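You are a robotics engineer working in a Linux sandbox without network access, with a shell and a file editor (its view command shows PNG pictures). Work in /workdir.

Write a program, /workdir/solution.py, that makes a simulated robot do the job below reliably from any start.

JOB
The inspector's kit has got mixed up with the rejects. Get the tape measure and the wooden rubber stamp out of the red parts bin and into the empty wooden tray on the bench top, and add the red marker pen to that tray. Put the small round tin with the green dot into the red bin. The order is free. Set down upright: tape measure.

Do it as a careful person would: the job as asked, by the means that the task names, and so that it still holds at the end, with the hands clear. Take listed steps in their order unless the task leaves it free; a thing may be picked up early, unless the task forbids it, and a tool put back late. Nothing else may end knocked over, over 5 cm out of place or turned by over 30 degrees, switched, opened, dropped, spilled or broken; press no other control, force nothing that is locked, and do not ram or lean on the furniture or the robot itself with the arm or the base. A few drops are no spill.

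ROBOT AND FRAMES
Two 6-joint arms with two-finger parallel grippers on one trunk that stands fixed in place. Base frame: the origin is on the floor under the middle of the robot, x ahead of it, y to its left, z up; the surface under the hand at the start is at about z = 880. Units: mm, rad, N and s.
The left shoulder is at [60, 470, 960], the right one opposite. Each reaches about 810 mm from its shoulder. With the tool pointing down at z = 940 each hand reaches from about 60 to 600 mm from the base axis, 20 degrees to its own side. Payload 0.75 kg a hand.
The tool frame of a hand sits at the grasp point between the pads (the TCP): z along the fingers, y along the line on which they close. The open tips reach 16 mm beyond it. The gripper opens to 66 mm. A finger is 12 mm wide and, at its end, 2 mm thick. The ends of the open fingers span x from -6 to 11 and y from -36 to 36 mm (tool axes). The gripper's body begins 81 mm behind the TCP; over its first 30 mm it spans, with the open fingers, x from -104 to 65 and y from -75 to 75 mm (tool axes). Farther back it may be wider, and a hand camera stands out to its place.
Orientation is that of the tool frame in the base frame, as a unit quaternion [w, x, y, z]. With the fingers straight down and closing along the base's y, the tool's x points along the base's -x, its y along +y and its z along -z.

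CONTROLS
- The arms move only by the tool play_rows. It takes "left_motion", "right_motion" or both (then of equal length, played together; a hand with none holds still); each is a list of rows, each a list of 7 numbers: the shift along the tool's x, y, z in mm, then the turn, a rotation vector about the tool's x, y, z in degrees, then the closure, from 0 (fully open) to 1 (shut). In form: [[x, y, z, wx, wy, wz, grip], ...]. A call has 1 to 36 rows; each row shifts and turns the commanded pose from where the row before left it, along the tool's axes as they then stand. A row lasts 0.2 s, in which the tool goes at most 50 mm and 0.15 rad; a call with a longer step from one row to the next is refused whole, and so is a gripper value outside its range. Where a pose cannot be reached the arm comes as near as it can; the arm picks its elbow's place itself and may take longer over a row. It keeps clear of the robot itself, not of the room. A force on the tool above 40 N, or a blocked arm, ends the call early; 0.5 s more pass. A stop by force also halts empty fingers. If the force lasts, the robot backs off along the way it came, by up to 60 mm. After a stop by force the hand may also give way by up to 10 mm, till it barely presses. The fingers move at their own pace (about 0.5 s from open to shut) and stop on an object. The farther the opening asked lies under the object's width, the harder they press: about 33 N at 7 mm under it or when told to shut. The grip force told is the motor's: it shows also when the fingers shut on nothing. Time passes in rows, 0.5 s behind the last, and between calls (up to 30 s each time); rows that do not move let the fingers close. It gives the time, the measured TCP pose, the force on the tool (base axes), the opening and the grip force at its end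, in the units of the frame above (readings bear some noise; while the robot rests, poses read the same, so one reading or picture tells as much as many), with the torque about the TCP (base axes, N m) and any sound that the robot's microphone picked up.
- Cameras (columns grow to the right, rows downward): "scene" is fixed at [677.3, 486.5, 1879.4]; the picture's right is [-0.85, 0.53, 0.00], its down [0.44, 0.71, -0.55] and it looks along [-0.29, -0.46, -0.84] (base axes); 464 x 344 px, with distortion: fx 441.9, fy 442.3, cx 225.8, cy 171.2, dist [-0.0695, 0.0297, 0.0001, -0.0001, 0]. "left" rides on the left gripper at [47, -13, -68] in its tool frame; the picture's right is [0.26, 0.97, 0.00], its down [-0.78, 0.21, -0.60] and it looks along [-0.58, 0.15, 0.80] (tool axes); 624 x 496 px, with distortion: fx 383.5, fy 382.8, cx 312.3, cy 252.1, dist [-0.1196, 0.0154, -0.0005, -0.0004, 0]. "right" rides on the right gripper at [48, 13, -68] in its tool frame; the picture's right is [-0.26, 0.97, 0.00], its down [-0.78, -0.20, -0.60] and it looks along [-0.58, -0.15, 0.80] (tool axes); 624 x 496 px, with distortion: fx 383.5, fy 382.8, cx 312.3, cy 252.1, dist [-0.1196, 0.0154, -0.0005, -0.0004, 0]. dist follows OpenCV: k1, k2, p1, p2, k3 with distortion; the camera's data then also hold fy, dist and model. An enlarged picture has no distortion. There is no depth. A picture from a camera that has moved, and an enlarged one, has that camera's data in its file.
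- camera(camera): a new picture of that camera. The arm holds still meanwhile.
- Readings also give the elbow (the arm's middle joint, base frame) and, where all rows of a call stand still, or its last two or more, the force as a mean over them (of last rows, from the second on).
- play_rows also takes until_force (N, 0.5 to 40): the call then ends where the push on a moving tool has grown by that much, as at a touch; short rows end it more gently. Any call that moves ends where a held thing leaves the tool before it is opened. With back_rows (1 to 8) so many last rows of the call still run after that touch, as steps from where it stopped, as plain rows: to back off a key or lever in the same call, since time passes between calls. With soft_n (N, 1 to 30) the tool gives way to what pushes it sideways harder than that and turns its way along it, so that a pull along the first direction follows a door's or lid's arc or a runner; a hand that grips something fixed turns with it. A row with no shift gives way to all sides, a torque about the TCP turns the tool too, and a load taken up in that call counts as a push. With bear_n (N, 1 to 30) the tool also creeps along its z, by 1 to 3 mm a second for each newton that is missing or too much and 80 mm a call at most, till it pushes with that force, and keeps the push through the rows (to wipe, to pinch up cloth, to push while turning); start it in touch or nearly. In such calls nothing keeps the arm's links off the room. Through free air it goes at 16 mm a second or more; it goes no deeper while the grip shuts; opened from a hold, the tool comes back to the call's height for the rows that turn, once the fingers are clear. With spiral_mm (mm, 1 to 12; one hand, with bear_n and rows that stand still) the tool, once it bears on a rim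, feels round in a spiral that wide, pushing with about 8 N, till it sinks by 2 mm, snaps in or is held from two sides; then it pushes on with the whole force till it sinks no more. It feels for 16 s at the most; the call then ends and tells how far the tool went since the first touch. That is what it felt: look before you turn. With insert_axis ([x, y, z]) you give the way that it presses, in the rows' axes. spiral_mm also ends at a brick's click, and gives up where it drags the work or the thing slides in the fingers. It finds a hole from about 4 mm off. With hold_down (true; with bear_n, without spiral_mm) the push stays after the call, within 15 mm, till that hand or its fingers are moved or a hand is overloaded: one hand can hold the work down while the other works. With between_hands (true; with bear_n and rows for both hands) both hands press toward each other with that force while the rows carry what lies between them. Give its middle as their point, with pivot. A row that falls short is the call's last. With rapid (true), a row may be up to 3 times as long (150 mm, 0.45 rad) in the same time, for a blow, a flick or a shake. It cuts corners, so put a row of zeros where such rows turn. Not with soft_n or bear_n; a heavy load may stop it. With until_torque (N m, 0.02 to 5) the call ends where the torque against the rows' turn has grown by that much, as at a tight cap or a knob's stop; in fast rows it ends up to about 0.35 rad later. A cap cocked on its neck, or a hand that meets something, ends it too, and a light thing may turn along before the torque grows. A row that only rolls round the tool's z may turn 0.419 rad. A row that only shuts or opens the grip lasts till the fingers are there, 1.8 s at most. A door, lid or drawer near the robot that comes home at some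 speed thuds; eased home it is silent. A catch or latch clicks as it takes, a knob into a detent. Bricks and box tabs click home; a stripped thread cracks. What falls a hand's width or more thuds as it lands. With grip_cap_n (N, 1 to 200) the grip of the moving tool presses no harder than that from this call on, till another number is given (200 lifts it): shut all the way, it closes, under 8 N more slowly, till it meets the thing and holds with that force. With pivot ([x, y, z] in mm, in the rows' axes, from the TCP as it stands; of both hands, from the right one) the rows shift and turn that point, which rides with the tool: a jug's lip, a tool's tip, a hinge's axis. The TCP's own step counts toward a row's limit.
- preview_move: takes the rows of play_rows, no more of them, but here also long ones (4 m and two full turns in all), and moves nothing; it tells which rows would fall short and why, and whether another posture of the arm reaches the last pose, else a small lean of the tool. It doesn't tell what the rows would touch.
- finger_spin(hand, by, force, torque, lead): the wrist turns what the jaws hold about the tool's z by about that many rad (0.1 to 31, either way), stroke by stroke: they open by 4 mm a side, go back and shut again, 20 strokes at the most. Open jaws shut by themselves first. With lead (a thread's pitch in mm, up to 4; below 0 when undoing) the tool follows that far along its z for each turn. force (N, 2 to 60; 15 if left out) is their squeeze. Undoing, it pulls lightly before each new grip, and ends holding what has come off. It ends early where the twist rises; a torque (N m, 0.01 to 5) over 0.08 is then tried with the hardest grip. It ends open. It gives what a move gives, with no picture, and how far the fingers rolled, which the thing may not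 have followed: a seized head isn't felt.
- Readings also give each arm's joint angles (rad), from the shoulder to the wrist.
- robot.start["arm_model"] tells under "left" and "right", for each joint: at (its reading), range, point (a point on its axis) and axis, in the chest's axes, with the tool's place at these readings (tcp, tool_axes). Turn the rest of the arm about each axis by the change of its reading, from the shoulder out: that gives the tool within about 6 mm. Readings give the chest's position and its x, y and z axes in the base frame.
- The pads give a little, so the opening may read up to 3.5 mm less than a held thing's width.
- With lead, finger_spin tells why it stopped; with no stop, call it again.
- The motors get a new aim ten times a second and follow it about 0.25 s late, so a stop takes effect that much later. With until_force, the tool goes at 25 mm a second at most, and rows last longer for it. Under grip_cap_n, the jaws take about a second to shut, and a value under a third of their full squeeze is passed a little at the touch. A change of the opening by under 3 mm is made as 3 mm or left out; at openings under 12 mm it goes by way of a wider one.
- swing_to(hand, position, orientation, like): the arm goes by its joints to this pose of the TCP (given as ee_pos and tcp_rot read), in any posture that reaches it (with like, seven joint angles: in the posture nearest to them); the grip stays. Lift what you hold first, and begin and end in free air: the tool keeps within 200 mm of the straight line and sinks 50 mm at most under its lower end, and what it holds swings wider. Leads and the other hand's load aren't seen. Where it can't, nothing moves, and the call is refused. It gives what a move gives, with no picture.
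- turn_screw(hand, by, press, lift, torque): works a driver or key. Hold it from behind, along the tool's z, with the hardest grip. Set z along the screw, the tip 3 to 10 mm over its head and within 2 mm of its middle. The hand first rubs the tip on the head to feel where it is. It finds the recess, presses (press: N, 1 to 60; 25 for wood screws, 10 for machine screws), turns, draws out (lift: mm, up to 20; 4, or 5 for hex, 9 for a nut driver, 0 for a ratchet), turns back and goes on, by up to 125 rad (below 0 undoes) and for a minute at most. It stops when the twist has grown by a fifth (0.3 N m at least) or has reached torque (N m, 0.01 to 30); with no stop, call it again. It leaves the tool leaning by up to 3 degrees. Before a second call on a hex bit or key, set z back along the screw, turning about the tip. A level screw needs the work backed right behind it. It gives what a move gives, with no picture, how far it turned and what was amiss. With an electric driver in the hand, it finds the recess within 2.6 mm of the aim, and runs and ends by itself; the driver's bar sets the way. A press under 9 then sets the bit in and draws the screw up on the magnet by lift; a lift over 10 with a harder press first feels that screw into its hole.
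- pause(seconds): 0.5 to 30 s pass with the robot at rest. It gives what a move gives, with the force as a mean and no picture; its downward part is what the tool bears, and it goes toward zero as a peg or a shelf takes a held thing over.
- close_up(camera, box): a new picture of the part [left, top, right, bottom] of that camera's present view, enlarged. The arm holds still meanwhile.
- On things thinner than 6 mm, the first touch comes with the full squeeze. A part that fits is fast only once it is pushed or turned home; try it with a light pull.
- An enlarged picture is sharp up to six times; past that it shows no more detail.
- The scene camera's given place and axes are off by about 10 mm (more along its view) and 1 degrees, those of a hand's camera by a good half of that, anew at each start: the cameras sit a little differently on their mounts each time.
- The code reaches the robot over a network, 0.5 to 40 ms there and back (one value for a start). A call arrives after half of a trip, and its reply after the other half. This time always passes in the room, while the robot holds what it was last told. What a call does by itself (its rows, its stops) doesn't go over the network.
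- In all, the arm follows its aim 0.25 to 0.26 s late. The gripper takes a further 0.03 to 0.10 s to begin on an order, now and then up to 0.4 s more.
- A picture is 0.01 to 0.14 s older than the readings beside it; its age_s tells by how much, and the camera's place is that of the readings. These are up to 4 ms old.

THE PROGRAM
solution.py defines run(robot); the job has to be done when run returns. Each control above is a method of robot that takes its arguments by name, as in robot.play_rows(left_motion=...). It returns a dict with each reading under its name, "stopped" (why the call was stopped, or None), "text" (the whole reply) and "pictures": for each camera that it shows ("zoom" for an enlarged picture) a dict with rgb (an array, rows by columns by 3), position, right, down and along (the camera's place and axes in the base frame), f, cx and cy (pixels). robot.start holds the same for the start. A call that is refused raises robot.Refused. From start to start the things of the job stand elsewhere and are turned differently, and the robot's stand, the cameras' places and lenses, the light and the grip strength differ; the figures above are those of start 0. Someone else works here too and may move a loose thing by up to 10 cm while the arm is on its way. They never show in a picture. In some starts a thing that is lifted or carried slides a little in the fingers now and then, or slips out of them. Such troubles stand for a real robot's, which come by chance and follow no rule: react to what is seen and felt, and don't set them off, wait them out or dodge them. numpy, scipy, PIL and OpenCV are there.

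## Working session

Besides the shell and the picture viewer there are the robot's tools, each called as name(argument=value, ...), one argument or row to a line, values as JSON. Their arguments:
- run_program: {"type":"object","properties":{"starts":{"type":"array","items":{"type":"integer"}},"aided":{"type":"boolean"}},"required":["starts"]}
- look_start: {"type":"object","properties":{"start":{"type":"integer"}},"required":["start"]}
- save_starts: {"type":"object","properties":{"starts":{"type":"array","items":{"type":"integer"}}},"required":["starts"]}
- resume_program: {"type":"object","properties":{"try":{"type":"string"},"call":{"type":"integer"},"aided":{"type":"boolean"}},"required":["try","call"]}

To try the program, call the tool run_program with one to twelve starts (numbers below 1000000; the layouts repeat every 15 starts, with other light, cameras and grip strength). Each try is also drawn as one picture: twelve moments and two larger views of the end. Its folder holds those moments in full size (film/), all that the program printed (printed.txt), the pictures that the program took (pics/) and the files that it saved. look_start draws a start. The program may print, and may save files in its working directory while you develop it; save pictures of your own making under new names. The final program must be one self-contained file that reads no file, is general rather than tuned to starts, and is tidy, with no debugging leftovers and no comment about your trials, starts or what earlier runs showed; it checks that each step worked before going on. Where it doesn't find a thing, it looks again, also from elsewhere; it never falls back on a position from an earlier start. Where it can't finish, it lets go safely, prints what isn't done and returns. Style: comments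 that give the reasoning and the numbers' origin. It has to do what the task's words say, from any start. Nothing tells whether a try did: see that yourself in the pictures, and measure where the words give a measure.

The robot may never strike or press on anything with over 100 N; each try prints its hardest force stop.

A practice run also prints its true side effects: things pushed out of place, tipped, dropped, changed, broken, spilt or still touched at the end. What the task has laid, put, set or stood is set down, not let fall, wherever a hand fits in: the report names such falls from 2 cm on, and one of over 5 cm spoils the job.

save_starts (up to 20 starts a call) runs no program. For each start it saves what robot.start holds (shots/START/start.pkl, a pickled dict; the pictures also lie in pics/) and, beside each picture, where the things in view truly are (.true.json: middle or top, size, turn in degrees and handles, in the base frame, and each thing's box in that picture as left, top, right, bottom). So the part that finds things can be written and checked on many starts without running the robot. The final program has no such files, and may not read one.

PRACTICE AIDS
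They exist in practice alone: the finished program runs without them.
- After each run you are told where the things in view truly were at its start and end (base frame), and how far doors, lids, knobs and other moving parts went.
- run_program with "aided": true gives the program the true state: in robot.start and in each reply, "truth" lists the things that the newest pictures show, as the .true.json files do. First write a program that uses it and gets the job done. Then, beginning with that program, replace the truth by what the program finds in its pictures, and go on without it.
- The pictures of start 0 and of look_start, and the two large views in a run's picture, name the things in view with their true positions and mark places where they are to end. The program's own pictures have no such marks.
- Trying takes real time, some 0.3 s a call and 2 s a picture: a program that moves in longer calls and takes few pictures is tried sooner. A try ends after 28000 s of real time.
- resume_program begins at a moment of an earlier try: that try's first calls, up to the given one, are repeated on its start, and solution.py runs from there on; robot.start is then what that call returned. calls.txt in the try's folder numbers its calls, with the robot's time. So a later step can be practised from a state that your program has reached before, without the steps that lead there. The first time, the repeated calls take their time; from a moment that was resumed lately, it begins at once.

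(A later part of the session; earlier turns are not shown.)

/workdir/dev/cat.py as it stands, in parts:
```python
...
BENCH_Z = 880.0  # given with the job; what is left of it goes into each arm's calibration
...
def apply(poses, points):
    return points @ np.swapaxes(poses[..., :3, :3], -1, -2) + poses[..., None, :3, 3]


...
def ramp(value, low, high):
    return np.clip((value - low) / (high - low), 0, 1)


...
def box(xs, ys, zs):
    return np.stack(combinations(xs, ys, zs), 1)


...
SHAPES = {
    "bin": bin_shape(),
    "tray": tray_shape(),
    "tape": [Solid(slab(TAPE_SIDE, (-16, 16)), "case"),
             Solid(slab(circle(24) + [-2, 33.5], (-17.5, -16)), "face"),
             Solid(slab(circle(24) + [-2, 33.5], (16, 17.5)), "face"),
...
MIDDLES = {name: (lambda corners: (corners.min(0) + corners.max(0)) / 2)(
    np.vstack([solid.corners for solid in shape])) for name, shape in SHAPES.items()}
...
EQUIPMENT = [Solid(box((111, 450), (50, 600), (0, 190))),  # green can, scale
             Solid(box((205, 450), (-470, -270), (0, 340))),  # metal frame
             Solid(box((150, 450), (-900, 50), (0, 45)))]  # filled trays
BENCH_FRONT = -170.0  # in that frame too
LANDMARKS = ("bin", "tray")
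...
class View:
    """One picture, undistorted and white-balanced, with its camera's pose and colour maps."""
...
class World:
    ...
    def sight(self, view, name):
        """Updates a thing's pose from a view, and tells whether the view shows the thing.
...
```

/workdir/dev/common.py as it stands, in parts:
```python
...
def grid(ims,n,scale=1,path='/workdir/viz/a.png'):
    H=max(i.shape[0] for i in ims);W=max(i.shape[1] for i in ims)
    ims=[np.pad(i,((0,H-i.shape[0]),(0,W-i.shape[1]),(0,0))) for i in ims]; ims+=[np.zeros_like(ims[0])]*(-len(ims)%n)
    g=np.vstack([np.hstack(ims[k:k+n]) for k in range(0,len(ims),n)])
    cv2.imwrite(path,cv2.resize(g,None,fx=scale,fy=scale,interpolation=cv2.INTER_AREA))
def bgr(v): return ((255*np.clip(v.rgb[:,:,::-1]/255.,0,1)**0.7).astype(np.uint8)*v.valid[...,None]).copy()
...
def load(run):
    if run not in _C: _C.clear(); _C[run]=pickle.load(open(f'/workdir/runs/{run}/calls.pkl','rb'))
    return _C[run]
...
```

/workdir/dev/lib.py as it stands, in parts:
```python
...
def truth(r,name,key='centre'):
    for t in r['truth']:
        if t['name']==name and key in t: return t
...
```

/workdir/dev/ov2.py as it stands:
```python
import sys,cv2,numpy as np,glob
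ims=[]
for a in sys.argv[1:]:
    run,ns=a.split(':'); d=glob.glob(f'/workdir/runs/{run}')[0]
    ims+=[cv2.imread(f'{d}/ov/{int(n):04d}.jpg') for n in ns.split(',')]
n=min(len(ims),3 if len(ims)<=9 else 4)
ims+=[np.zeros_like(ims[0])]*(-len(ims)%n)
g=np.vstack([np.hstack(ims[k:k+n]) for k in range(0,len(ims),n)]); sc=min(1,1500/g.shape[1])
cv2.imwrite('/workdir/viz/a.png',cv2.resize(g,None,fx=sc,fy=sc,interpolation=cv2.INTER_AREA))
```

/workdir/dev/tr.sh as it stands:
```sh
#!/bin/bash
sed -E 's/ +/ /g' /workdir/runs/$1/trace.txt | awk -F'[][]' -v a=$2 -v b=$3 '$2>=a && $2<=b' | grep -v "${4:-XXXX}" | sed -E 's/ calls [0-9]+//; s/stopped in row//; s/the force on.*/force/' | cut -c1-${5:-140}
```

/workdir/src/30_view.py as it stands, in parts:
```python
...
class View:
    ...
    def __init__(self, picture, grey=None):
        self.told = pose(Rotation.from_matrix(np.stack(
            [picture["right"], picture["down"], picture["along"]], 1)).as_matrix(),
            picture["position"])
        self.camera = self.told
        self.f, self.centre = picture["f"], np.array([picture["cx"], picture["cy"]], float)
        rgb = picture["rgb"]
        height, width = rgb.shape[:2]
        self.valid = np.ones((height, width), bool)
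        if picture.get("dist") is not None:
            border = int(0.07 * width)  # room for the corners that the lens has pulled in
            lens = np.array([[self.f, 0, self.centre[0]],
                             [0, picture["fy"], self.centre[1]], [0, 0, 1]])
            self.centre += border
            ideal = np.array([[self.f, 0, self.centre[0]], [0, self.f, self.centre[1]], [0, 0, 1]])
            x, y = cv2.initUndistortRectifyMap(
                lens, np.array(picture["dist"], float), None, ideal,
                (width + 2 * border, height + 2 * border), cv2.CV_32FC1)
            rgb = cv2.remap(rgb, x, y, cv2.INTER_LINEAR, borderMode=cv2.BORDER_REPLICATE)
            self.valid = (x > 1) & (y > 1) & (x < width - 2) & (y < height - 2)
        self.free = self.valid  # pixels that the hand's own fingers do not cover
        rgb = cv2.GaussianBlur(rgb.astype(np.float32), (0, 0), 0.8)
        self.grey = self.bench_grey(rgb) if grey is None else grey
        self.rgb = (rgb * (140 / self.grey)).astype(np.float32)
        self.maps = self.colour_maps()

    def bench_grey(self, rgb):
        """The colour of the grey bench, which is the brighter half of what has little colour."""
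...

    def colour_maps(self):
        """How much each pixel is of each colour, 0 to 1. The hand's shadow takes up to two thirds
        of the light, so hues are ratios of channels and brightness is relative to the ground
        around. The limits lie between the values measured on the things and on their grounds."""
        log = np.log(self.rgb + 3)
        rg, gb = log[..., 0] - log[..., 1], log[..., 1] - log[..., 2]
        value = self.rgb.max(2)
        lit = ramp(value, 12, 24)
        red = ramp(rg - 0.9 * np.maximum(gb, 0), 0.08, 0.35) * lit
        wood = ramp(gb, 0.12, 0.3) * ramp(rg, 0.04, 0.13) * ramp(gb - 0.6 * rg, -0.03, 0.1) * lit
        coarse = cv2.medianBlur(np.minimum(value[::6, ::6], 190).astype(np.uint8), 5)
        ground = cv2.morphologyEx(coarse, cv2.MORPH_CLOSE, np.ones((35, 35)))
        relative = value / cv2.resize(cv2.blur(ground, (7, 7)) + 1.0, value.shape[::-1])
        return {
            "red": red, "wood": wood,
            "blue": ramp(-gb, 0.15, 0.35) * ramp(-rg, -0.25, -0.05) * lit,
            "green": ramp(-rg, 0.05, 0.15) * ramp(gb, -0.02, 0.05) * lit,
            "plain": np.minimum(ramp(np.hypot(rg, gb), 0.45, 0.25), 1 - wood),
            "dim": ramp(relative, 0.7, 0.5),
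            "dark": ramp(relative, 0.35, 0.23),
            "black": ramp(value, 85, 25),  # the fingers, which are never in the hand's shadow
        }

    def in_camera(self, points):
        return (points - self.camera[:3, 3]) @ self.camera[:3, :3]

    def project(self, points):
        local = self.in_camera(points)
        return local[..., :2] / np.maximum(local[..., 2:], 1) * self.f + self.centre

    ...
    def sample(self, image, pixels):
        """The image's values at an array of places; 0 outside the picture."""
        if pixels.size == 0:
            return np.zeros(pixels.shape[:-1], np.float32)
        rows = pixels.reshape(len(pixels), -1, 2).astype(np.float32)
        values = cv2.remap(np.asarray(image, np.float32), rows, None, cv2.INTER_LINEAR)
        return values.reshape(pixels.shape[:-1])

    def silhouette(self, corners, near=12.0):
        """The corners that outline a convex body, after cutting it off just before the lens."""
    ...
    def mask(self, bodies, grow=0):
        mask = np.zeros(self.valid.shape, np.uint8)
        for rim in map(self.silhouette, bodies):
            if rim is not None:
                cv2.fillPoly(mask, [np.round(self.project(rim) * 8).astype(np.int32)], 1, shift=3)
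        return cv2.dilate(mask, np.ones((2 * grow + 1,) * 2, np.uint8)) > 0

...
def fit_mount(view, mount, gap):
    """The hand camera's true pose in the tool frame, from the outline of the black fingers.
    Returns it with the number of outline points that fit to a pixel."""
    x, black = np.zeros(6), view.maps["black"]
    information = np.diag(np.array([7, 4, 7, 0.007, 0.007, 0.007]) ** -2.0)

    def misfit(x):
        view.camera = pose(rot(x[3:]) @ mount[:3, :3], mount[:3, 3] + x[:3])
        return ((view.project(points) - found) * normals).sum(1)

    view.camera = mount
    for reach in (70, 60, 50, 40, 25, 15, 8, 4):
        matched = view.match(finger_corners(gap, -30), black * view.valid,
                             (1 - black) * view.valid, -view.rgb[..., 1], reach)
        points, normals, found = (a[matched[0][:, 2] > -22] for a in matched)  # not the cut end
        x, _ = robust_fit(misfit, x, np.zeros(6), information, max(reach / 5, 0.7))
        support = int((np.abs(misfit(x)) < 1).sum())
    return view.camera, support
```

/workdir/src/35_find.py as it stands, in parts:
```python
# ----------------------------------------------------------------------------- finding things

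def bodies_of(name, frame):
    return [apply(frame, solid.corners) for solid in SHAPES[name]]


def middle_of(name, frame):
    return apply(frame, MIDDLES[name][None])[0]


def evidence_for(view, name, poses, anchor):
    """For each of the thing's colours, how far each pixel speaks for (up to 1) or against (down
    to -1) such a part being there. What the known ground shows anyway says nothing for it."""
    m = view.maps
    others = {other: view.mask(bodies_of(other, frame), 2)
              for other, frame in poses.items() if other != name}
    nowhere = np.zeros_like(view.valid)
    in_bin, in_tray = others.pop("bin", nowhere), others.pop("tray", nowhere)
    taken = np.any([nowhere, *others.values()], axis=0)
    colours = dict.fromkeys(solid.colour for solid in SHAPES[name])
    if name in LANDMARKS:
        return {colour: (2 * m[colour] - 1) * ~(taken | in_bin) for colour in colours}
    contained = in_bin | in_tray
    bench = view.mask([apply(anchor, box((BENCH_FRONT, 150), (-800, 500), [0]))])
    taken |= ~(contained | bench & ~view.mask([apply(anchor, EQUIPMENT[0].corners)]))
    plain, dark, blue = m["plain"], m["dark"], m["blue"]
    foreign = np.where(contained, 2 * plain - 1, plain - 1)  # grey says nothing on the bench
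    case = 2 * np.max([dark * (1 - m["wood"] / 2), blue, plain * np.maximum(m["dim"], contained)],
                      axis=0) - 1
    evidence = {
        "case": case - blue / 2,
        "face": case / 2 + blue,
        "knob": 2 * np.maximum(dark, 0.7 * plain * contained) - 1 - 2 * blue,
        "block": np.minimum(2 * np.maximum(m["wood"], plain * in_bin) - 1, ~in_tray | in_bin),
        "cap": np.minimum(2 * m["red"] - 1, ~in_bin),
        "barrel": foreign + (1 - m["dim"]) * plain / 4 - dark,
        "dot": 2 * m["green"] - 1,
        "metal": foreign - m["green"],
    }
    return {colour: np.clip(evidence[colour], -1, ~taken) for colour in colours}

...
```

View /workdir/viz/a.png

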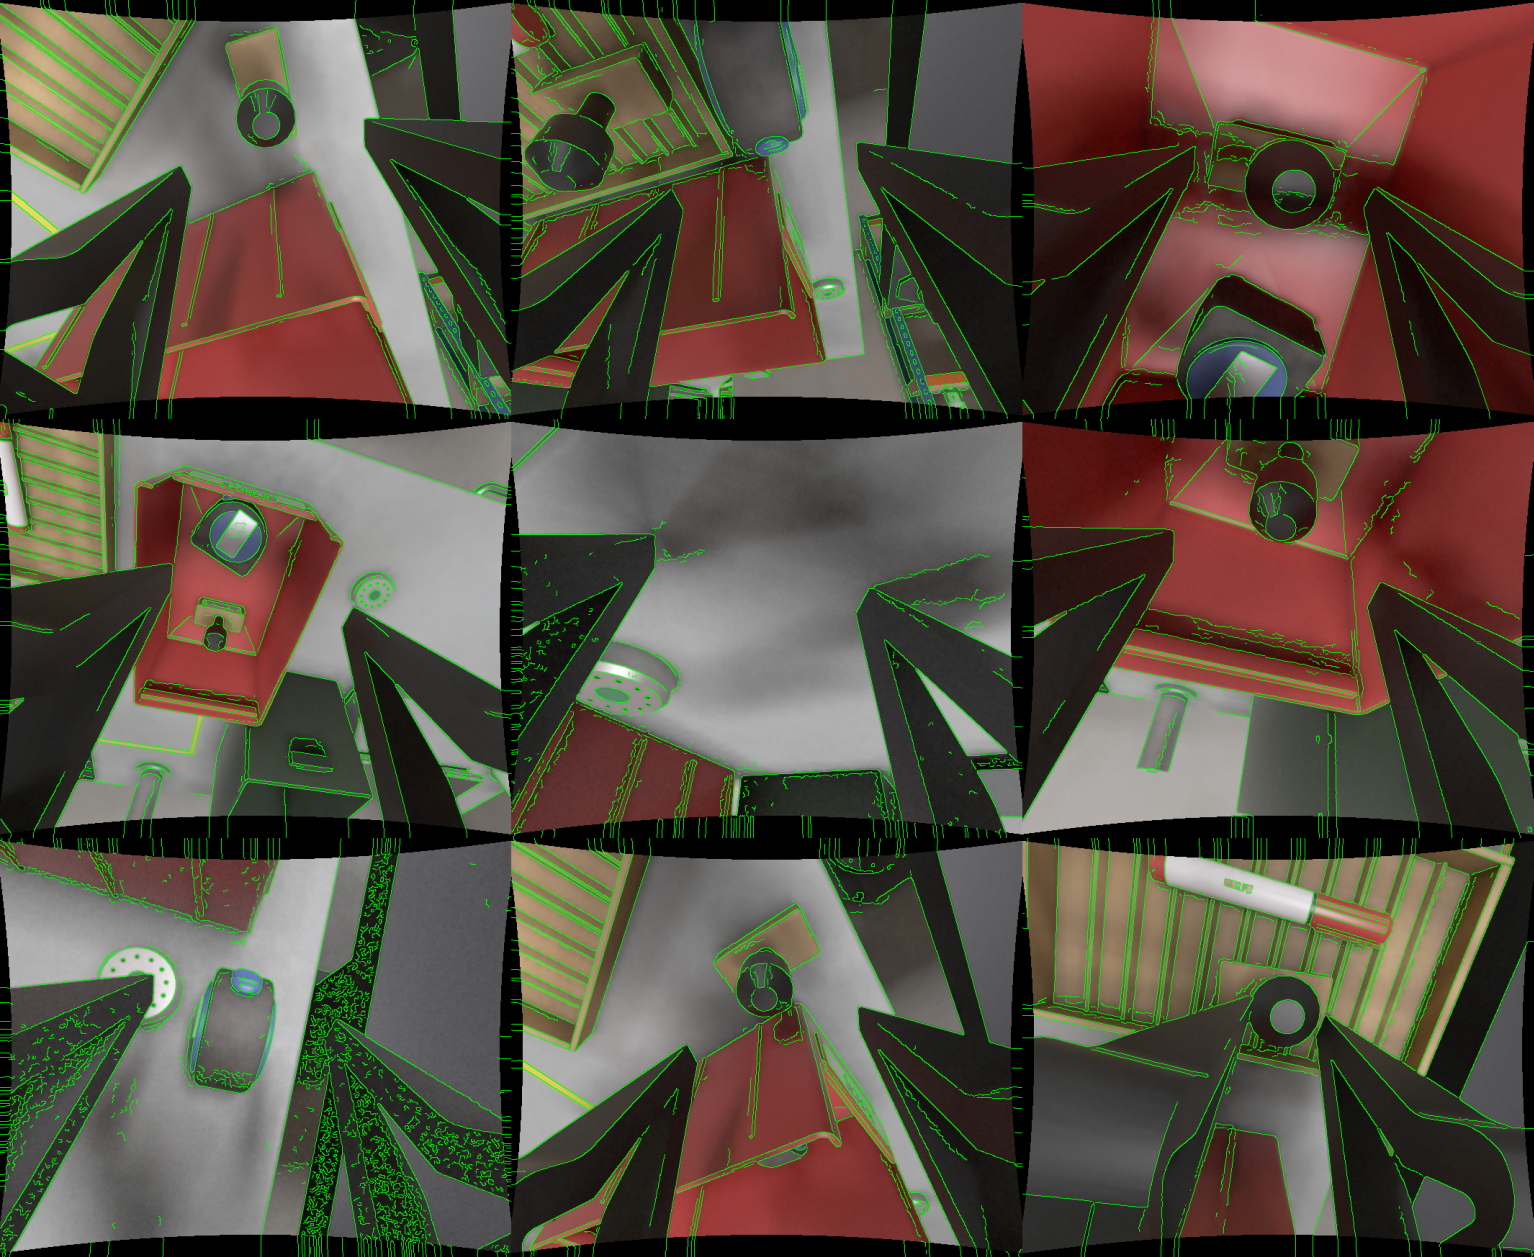

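```bash
cd /workdir; dev/tr.sh 013_start31 0 16 "move \|missing\|opening\|TRUTH"; python3 dev/ov2.py 013_start31:$(ls runs/013_start31/ov | head -6 | sed 's/.jpg//' | paste -sd,)
```

```text
[3] look left [ 317.3 428.5 1151.3] yaw-75 lean0 side-1 gap 66.0 n=27 med=0.72 tray [ 284.8 -140.4] 3
[6] look right [ 323.8 -454.5 1151.3] yaw76 lean-0 side-1 gap 66.0 n=145 med=0.29 bin [445.4 114.4] 1 tray [288.3 -96.1] 1
[6] sight pen [ 399.9 -304.8 889. ] 71 tilt 0 0.83 [ 0. -0.5 0.2]
[9] look left [ 355.5 130. 1137. ] yaw-3 lean-0 side1 gap 66.0 n=222 med=0.54 bin [461. 120.3] 1 tray [300.2 -90.5] -0
[9] sight stamp [505.6 120.7 923. ] 86 tilt 0 0.04 [-0.1 0.3 0. ]
[9] sight tape [418.7 120.6 917.5] -86 tilt 0 0.09 [-0.1 0. 0. ]
[9] sight tin [420.3 306.8 887. ] -3 tilt 0 1.0 [ 0. 1. -0.]
[15] look right [ 258.3 -107.5 1134.1] yaw-0 lean-0 side0 gap 66.0 n=93 med=0.11 bin [462.8 122.3] 1 tray [302.7 -89.4] 0
[15] sight pen [ 412.3 -300.6 889. ] 70 tilt 0 0.79 [-0.1 1. 0. ]
[15] === PICK pen right cost 1 spot [ 317.7 -113.4 889. ]
```

View /workdir/viz/a.png

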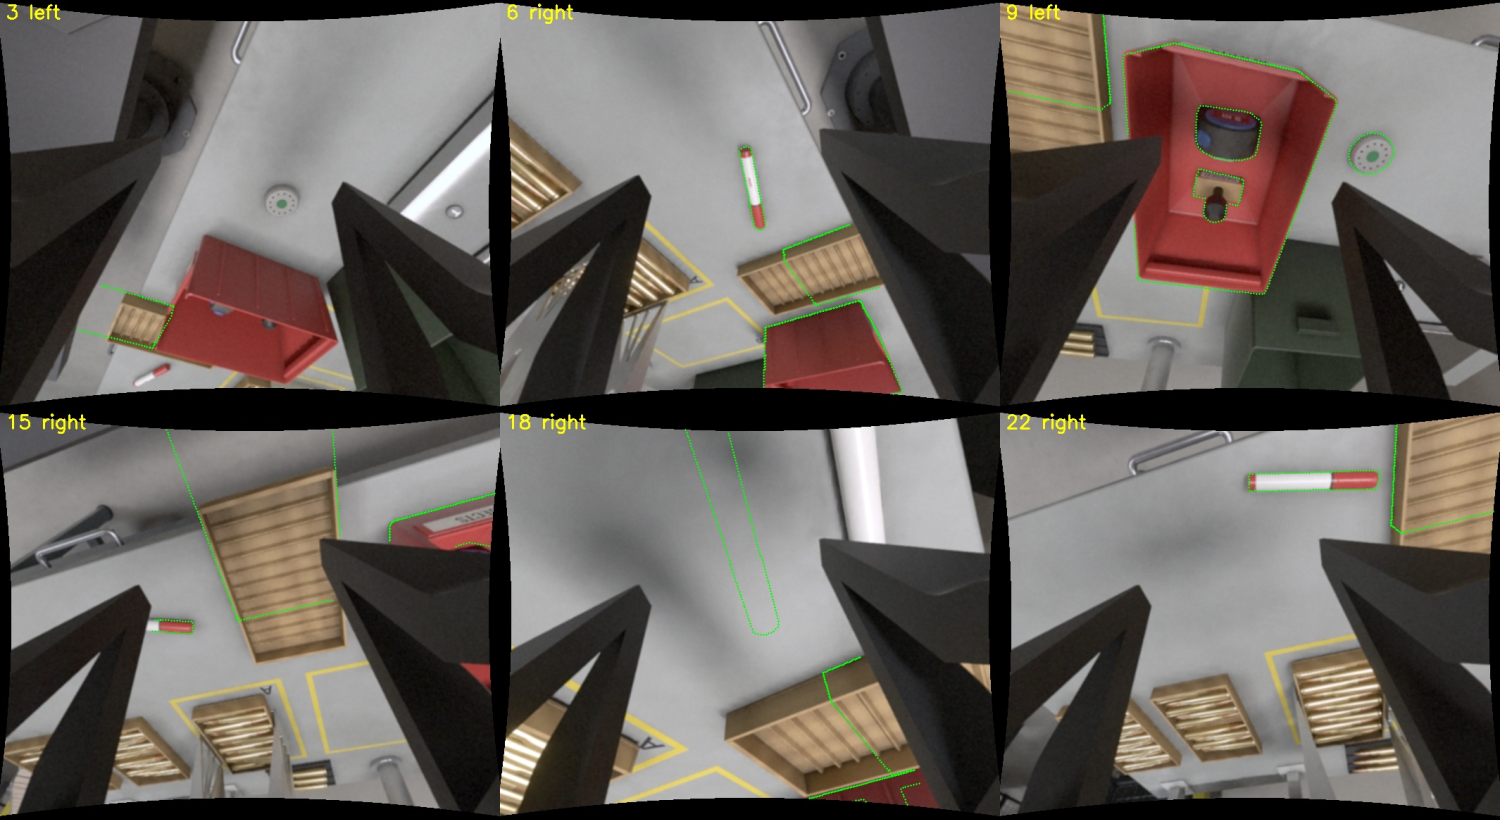

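```bash
cd /workdir; ls shots | sort -n | tr '\n' ' '; cat > dev/t17.py <<'E'
import sys; sys.path.insert(0,'dev')
from common import *
ims=[]
for s in range(15):
    st=pickle.load(open(f'shots/{s}/start.pkl','rb')); v=View(st['pictures']['scene']); ims.append(bgr(v)[80:340,50:400])
grid(ims,5,0.9)
E
python3 dev/t17.py
```

```text
0 1 2 3 4 5 6 7 8 9 10 11 12 13 14 
```

View /workdir/viz/a.png

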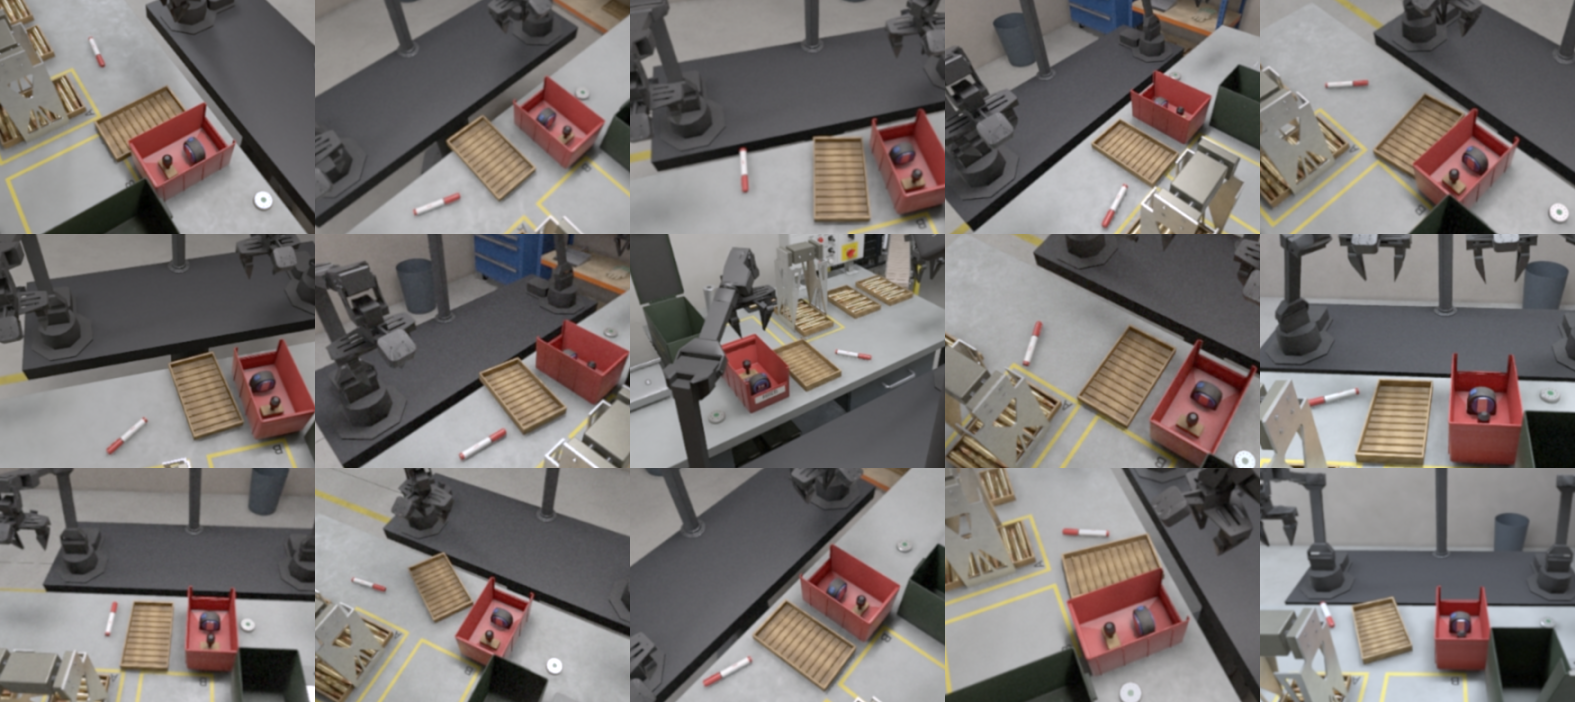

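```bash
cd /workdir; cp -r src src_v1; python3 - <<'E'
p='src/30_view.py'; s=open(p).read()
s=s.replace('''        self.maps = self.colour_maps()
''','''        self.maps = self.colour_maps()
        self.to_edge = self.edge_distance()
''')
a=s.index('    def colour_maps'); b=s.index('    def in_camera')
s=s[:a]+'''    def colour_maps(self):
        """How much each pixel is of each colour, 0 to 1. The hand's shadow takes up to two thirds
        of the light, so hues are ratios of channels, and darkness comes in grades. The limits lie
        between the values measured on the things and on their grounds."""
        log = np.log(self.rgb + 3)
        rg, gb = log[..., 0] - log[..., 1], log[..., 1] - log[..., 2]
        value = self.rgb.max(2)
        lit = ramp(value, 12, 24)
        wood = ramp(gb, 0.12, 0.3) * ramp(rg, 0.04, 0.13) * ramp(gb - 0.6 * rg, -0.03, 0.1) * lit
        return {
            "red": ramp(rg - 0.9 * np.maximum(gb, 0), 0.08, 0.35) * lit,
            "wood": wood,
            "blue": ramp(-gb, 0.15, 0.35) * ramp(-rg, -0.25, -0.05) * lit,
            "green": ramp(-rg, 0.05, 0.15) * ramp(gb, -0.02, 0.05) * lit,
            "plain": np.minimum(ramp(np.hypot(rg, gb), 0.45, 0.25), 1 - wood),
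            "dark": ramp(value, 115, 25),
        }

    def edge_distance(self):
        """Pixels to the nearest sharp edge. Things have such edges, shadows have none; the
        scale of brightness is one on which the grain is about even."""
        level = cv2.GaussianBlur(400 * np.log(self.rgb / 35 + 1), (0, 0), 1)
        slopes = [cv2.Sobel(level, cv2.CV_32F, *order).astype(np.int16) for order in ((1, 0), (0, 1))]
        return cv2.distanceTransform(~cv2.Canny(*slopes, 55, 85, L2gradient=True), cv2.DIST_L2, 3)

'''+s[b:]
s=s.replace('x, black = np.zeros(6), view.maps["black"]','x, black = np.zeros(6), ramp(view.rgb.max(2), 85, 25)')
open(p,'w').write(s)

open('src/35_find.py','w').write('''# ----------------------------------------------------------------------------- finding things

Verdict = namedtuple("Verdict", "score frame holds share")


def bodies_of(name, frame):
    return [apply(frame, solid.corners) for solid in SHAPES[name]]


def middle_of(name, frame):
    return apply(frame, MIDDLES[name][None])[0]


def evidence_for(view, name, poses, anchor):
    """For each of the thing's colours, how far each pixel speaks for (up to 1) or against (down
    to -1) such a part being there. What the known ground shows anyway says nothing for it."""
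    m = view.maps
    if name in LANDMARKS:
        return {SHAPES[name][0].colour: 2 * m[SHAPES[name][0].colour] - 1}
    others = {other: view.mask(bodies_of(other, frame), 2)
              for other, frame in poses.items() if other != name}
    nowhere = np.zeros_like(view.valid)
    in_bin, in_tray = others.pop("bin", nowhere), others.pop("tray", nowhere)
    contained = in_bin | in_tray
    bench = view.mask([apply(anchor, box((BENCH_FRONT, 150), (-800, 500), [0]))])
    bench &= ~view.mask([apply(anchor, EQUIPMENT[0].corners)])
    taken = np.any([~(contained | bench), *others.values()], axis=0)
    plain, dark, blue = m["plain"], m["dark"], m["blue"]
    foreign = np.where(contained, 2 * plain - 1, plain - 1)  # grey says nothing on the bench
    case = 2 * np.max([dark * (1 - m["wood"] / 2), blue, plain * contained], axis=0) - 1
    evidence = {
        "case": case - blue / 2,
        "face": case / 2 + blue,
        "knob": 2 * np.maximum(dark * (1 - m["wood"] / 3), 0.7 * plain * contained) - 1 - 2 * blue,
        "block": np.minimum(2 * np.maximum(m["wood"], plain * in_bin) - 1, ~in_tray | in_bin),
        "cap": np.minimum(2 * m["red"] - 1, ~in_bin),
        "barrel": foreign + (1 - 2 * dark) * plain / 4,
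        "dot": 2 * m["green"] - 1,
        "metal": foreign - m["green"],
    }
    return {solid.colour: np.clip(evidence[solid.colour], -1, ~taken) for solid in SHAPES[name]}


def blobs(view, evidence, part, count=3):
    """Pixels where a patch of the part's size stands out, best first. They are looked for on a
    plan of the bench in 3 mm cells, where that size is the same everywhere."""
    x, y = np.meshgrid(np.arange(150, 600, 3.0), np.arange(-620, 620, 3.0))
    points = np.stack([x, y, np.full(x.shape, BENCH_Z + part.corners[:, 2].mean())], -1)
    pixels = view.project(points)
    plan = view.sample(np.maximum(evidence, 0) * view.free, pixels)
    size = np.sort(np.ptp(part.corners, axis=0))[1] / 3
    contrast = cv2.GaussianBlur(plan, (0, 0), size / 4) - cv2.GaussianBlur(plan, (0, 0), size)
    peaks = (contrast > 0.1) & (contrast == cv2.dilate(contrast, np.ones((int(size) + 9,) * 2)))
    return pixels[peaks][np.argsort(-contrast[peaks])[:count]]


class Matcher:
    """Scores poses of a thing by painting its parts over the evidence in a window that reaches
    span mm beyond the given poses. The window has 200 cells along its longer side at the most."""

    def __init__(self, view, name, evidence, frames, span, hidden):
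        self.view, self.name = view, name
        self.corners = np.vstack([solid.corners for solid in SHAPES[name]])
        self.splits = np.cumsum([len(solid.corners) for solid in SHAPES[name]])[:-1]
        self.labels = [3 + list(evidence).index(solid.colour) for solid in SHAPES[name]]
        pixels = view.project(apply(np.array(frames), self.corners)).reshape(-1, 2)
        per_mm = view.f / max(view.in_camera(middle_of(name, frames[0]))[2], 60)
        margin, size = span * per_mm + 10, np.array(view.valid.shape[::-1])
        self.origin = np.clip(pixels.min(0) - margin, -size / 2, size)
        extent = np.clip(pixels.max(0) + margin, self.origin + 20, 1.5 * size) - self.origin
        self.scale = min(200 / extent.max(), 1.5)
        # Layer 0 is unpainted. Layer 1 is a halo round the thing, where its main colour must end.
        # Layer 2 is its outline, which must lie on an edge within the shapes' error of 1.5 mm.
        main = next(iter(evidence.values()))
        on_edge = np.exp(-(view.to_edge / (1 + 1.5 * per_mm + 1 / self.scale)) ** 2)
        layers = [0 * main, -np.maximum(main, 0), 2 * on_edge - 1, *evidence.values(), 0 * main + 1]
        *layers, self.seen = [
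            cv2.warpAffine((layer * (view.free & ~hidden)).astype(np.float32),
                           np.c_[np.eye(2), -self.origin] * self.scale,
                           tuple((extent * self.scale).astype(int))).ravel() for layer in layers]
        self.shape = tuple((extent[::-1] * self.scale).astype(int))
        self.layers, self.cells = np.array(layers), np.arange(self.seen.size)
        self.weighted = self.layers / self.scale ** 2
        self.weighted[2] *= RIM * per_mm * self.scale  # the outline counts as a band 2 mm wide

    def paint(self, frame):
        """The layer that each cell shows."""
        points = apply(frame, self.corners)
        depths = np.split(self.view.in_camera(points)[:, 2], self.splits)
        rims = []
        for part, depth in zip(np.split(points, self.splits), depths):
            part = part if depth.min() > 12 else self.view.silhouette(part)
            pixels = -np.ones((1, 2)) * 999 if part is None else self.view.project(part)
            rims.append(cv2.convexHull(((pixels - self.origin) * self.scale * 8).astype(np.int32)))
        label = np.zeros(self.shape, np.uint8)
        cv2.polylines(label, rims, True, 1, thickness=10, shift=3)
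        cv2.polylines(label, rims, True, 2, thickness=2, shift=3)
        for k in np.argsort([-depth.mean() for depth in depths]):
            cv2.fillConvexPoly(label, rims[k], self.labels[k], shift=3)
        return label.ravel()

    def score(self, frame):
        """The evidence for a pose, summed over the picture's pixels."""
        return self.weighted[self.paint(frame), self.cells].sum()

    def climb(self, frame, moves, step):
        """The best pose that is reached by the moves, each a function of pose and step."""
        best = self.score(frame)
        for _ in range(8):
            before = best
            for move in moves:
                for tried in (move(frame, step), move(frame, -step)):
                    score = self.score(tried)
                    if score > best:
                        frame, best = tried, score
                        break
            if best == before:
                break
        return best, frame

    def search(self, frames, moves, step, finest=0.5):
        """Climbs from the best few poses in ever finer steps, dropping half of them each time."""
        frames = sorted(frames, key=self.score)[-8:]
        while step >= finest:
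            climbed = sorted((self.climb(frame, moves, step) for frame in frames),
                             key=lambda result: -result[0])
            frames, step = [frame for _, frame in climbed[:(len(climbed) + 1) // 2]], step / 2
        return self.judge(frames[0])

    def judge(self, frame):
        """Whether the evidence bears a pose out, and what share of the thing is in sight."""
        label = self.paint(frame)
        sums, seen, cells = (np.bincount(label, weights, len(self.layers)) for weights in (
            self.layers[label, self.cells], self.seen, None))
        halo, edges, main = sums[1:4] / (seen[1:4] + 1)
        rest = sums[4:].sum() / (seen[4:].sum() + 1)
        self.means = np.array([halo, edges, main, rest, seen[3] / (cells[3] + 1)])
        return Verdict(self.score(frame), frame, edges > 0 and main > -0.1 and rest > -0.3,
                       seen[3:].sum() / (cells[3:].sum() + 1))

RIM = 2.0

''')
E
cat > dev/ds.py <<'E'
"""labelled looks -> small pickles"""
import sys,glob,pickle,os; import numpy as np
TN={'tape':'tape','stamp':'stamp','pen':'marker','tin':'desiccant','bin':'reject bin','tray':'empty wooden'}
os.makedirs('/workdir/ds',exist_ok=True)
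for d in sorted(sum((glob.glob(f'/workdir/runs/{a}*') for a in sys.argv[1:]),[])):
    C=pickle.load(open(d+'/calls.pkl','rb')); truth={}; out=[]
    for i,(k,kw,r) in enumerate(C):
        if k=='world':
            n,h,gap,st=kw[0]; rep=C[i-1][2]
            out.append(dict(run=d.split('/')[-1],n=n,hand=h,gap=gap,world=st,pic=rep['pictures'][h],truth=dict(truth)))
        elif r and r.get('truth'):
            for t in r['truth']:
                for n,key in TN.items():
                    if key in t['name'] and 'centre' in t: truth[n]=(t['centre'],t['yaw'],t['tilt'],t['foot_top_z'])
    pickle.dump(out,open('/workdir/ds/'+d.split('/')[-1]+'.pkl','wb')); print(d.split('/')[-1],len(out),end='; ')
E
python3 dev/ds.py 010 011 012 013; du -sh ds
```

```text
010_start0 28; 010_start1 34; 010_start10 35; 010_start14 44; 010_start2 4; 010_start3 34; 161M	dsTraceback (most recent call last):
  File "/workdir/dev/ds.py", line 6, in <module>
    C=pickle.load(open(d+'/calls.pkl','rb')); truth={}; out=[]
                  ~~~~^^^^^^^^^^^^^^^^^^^^^
FileNotFoundError: [Errno 2] No such file or directory: '/workdir/runs/011_start10/calls.pkl'
```

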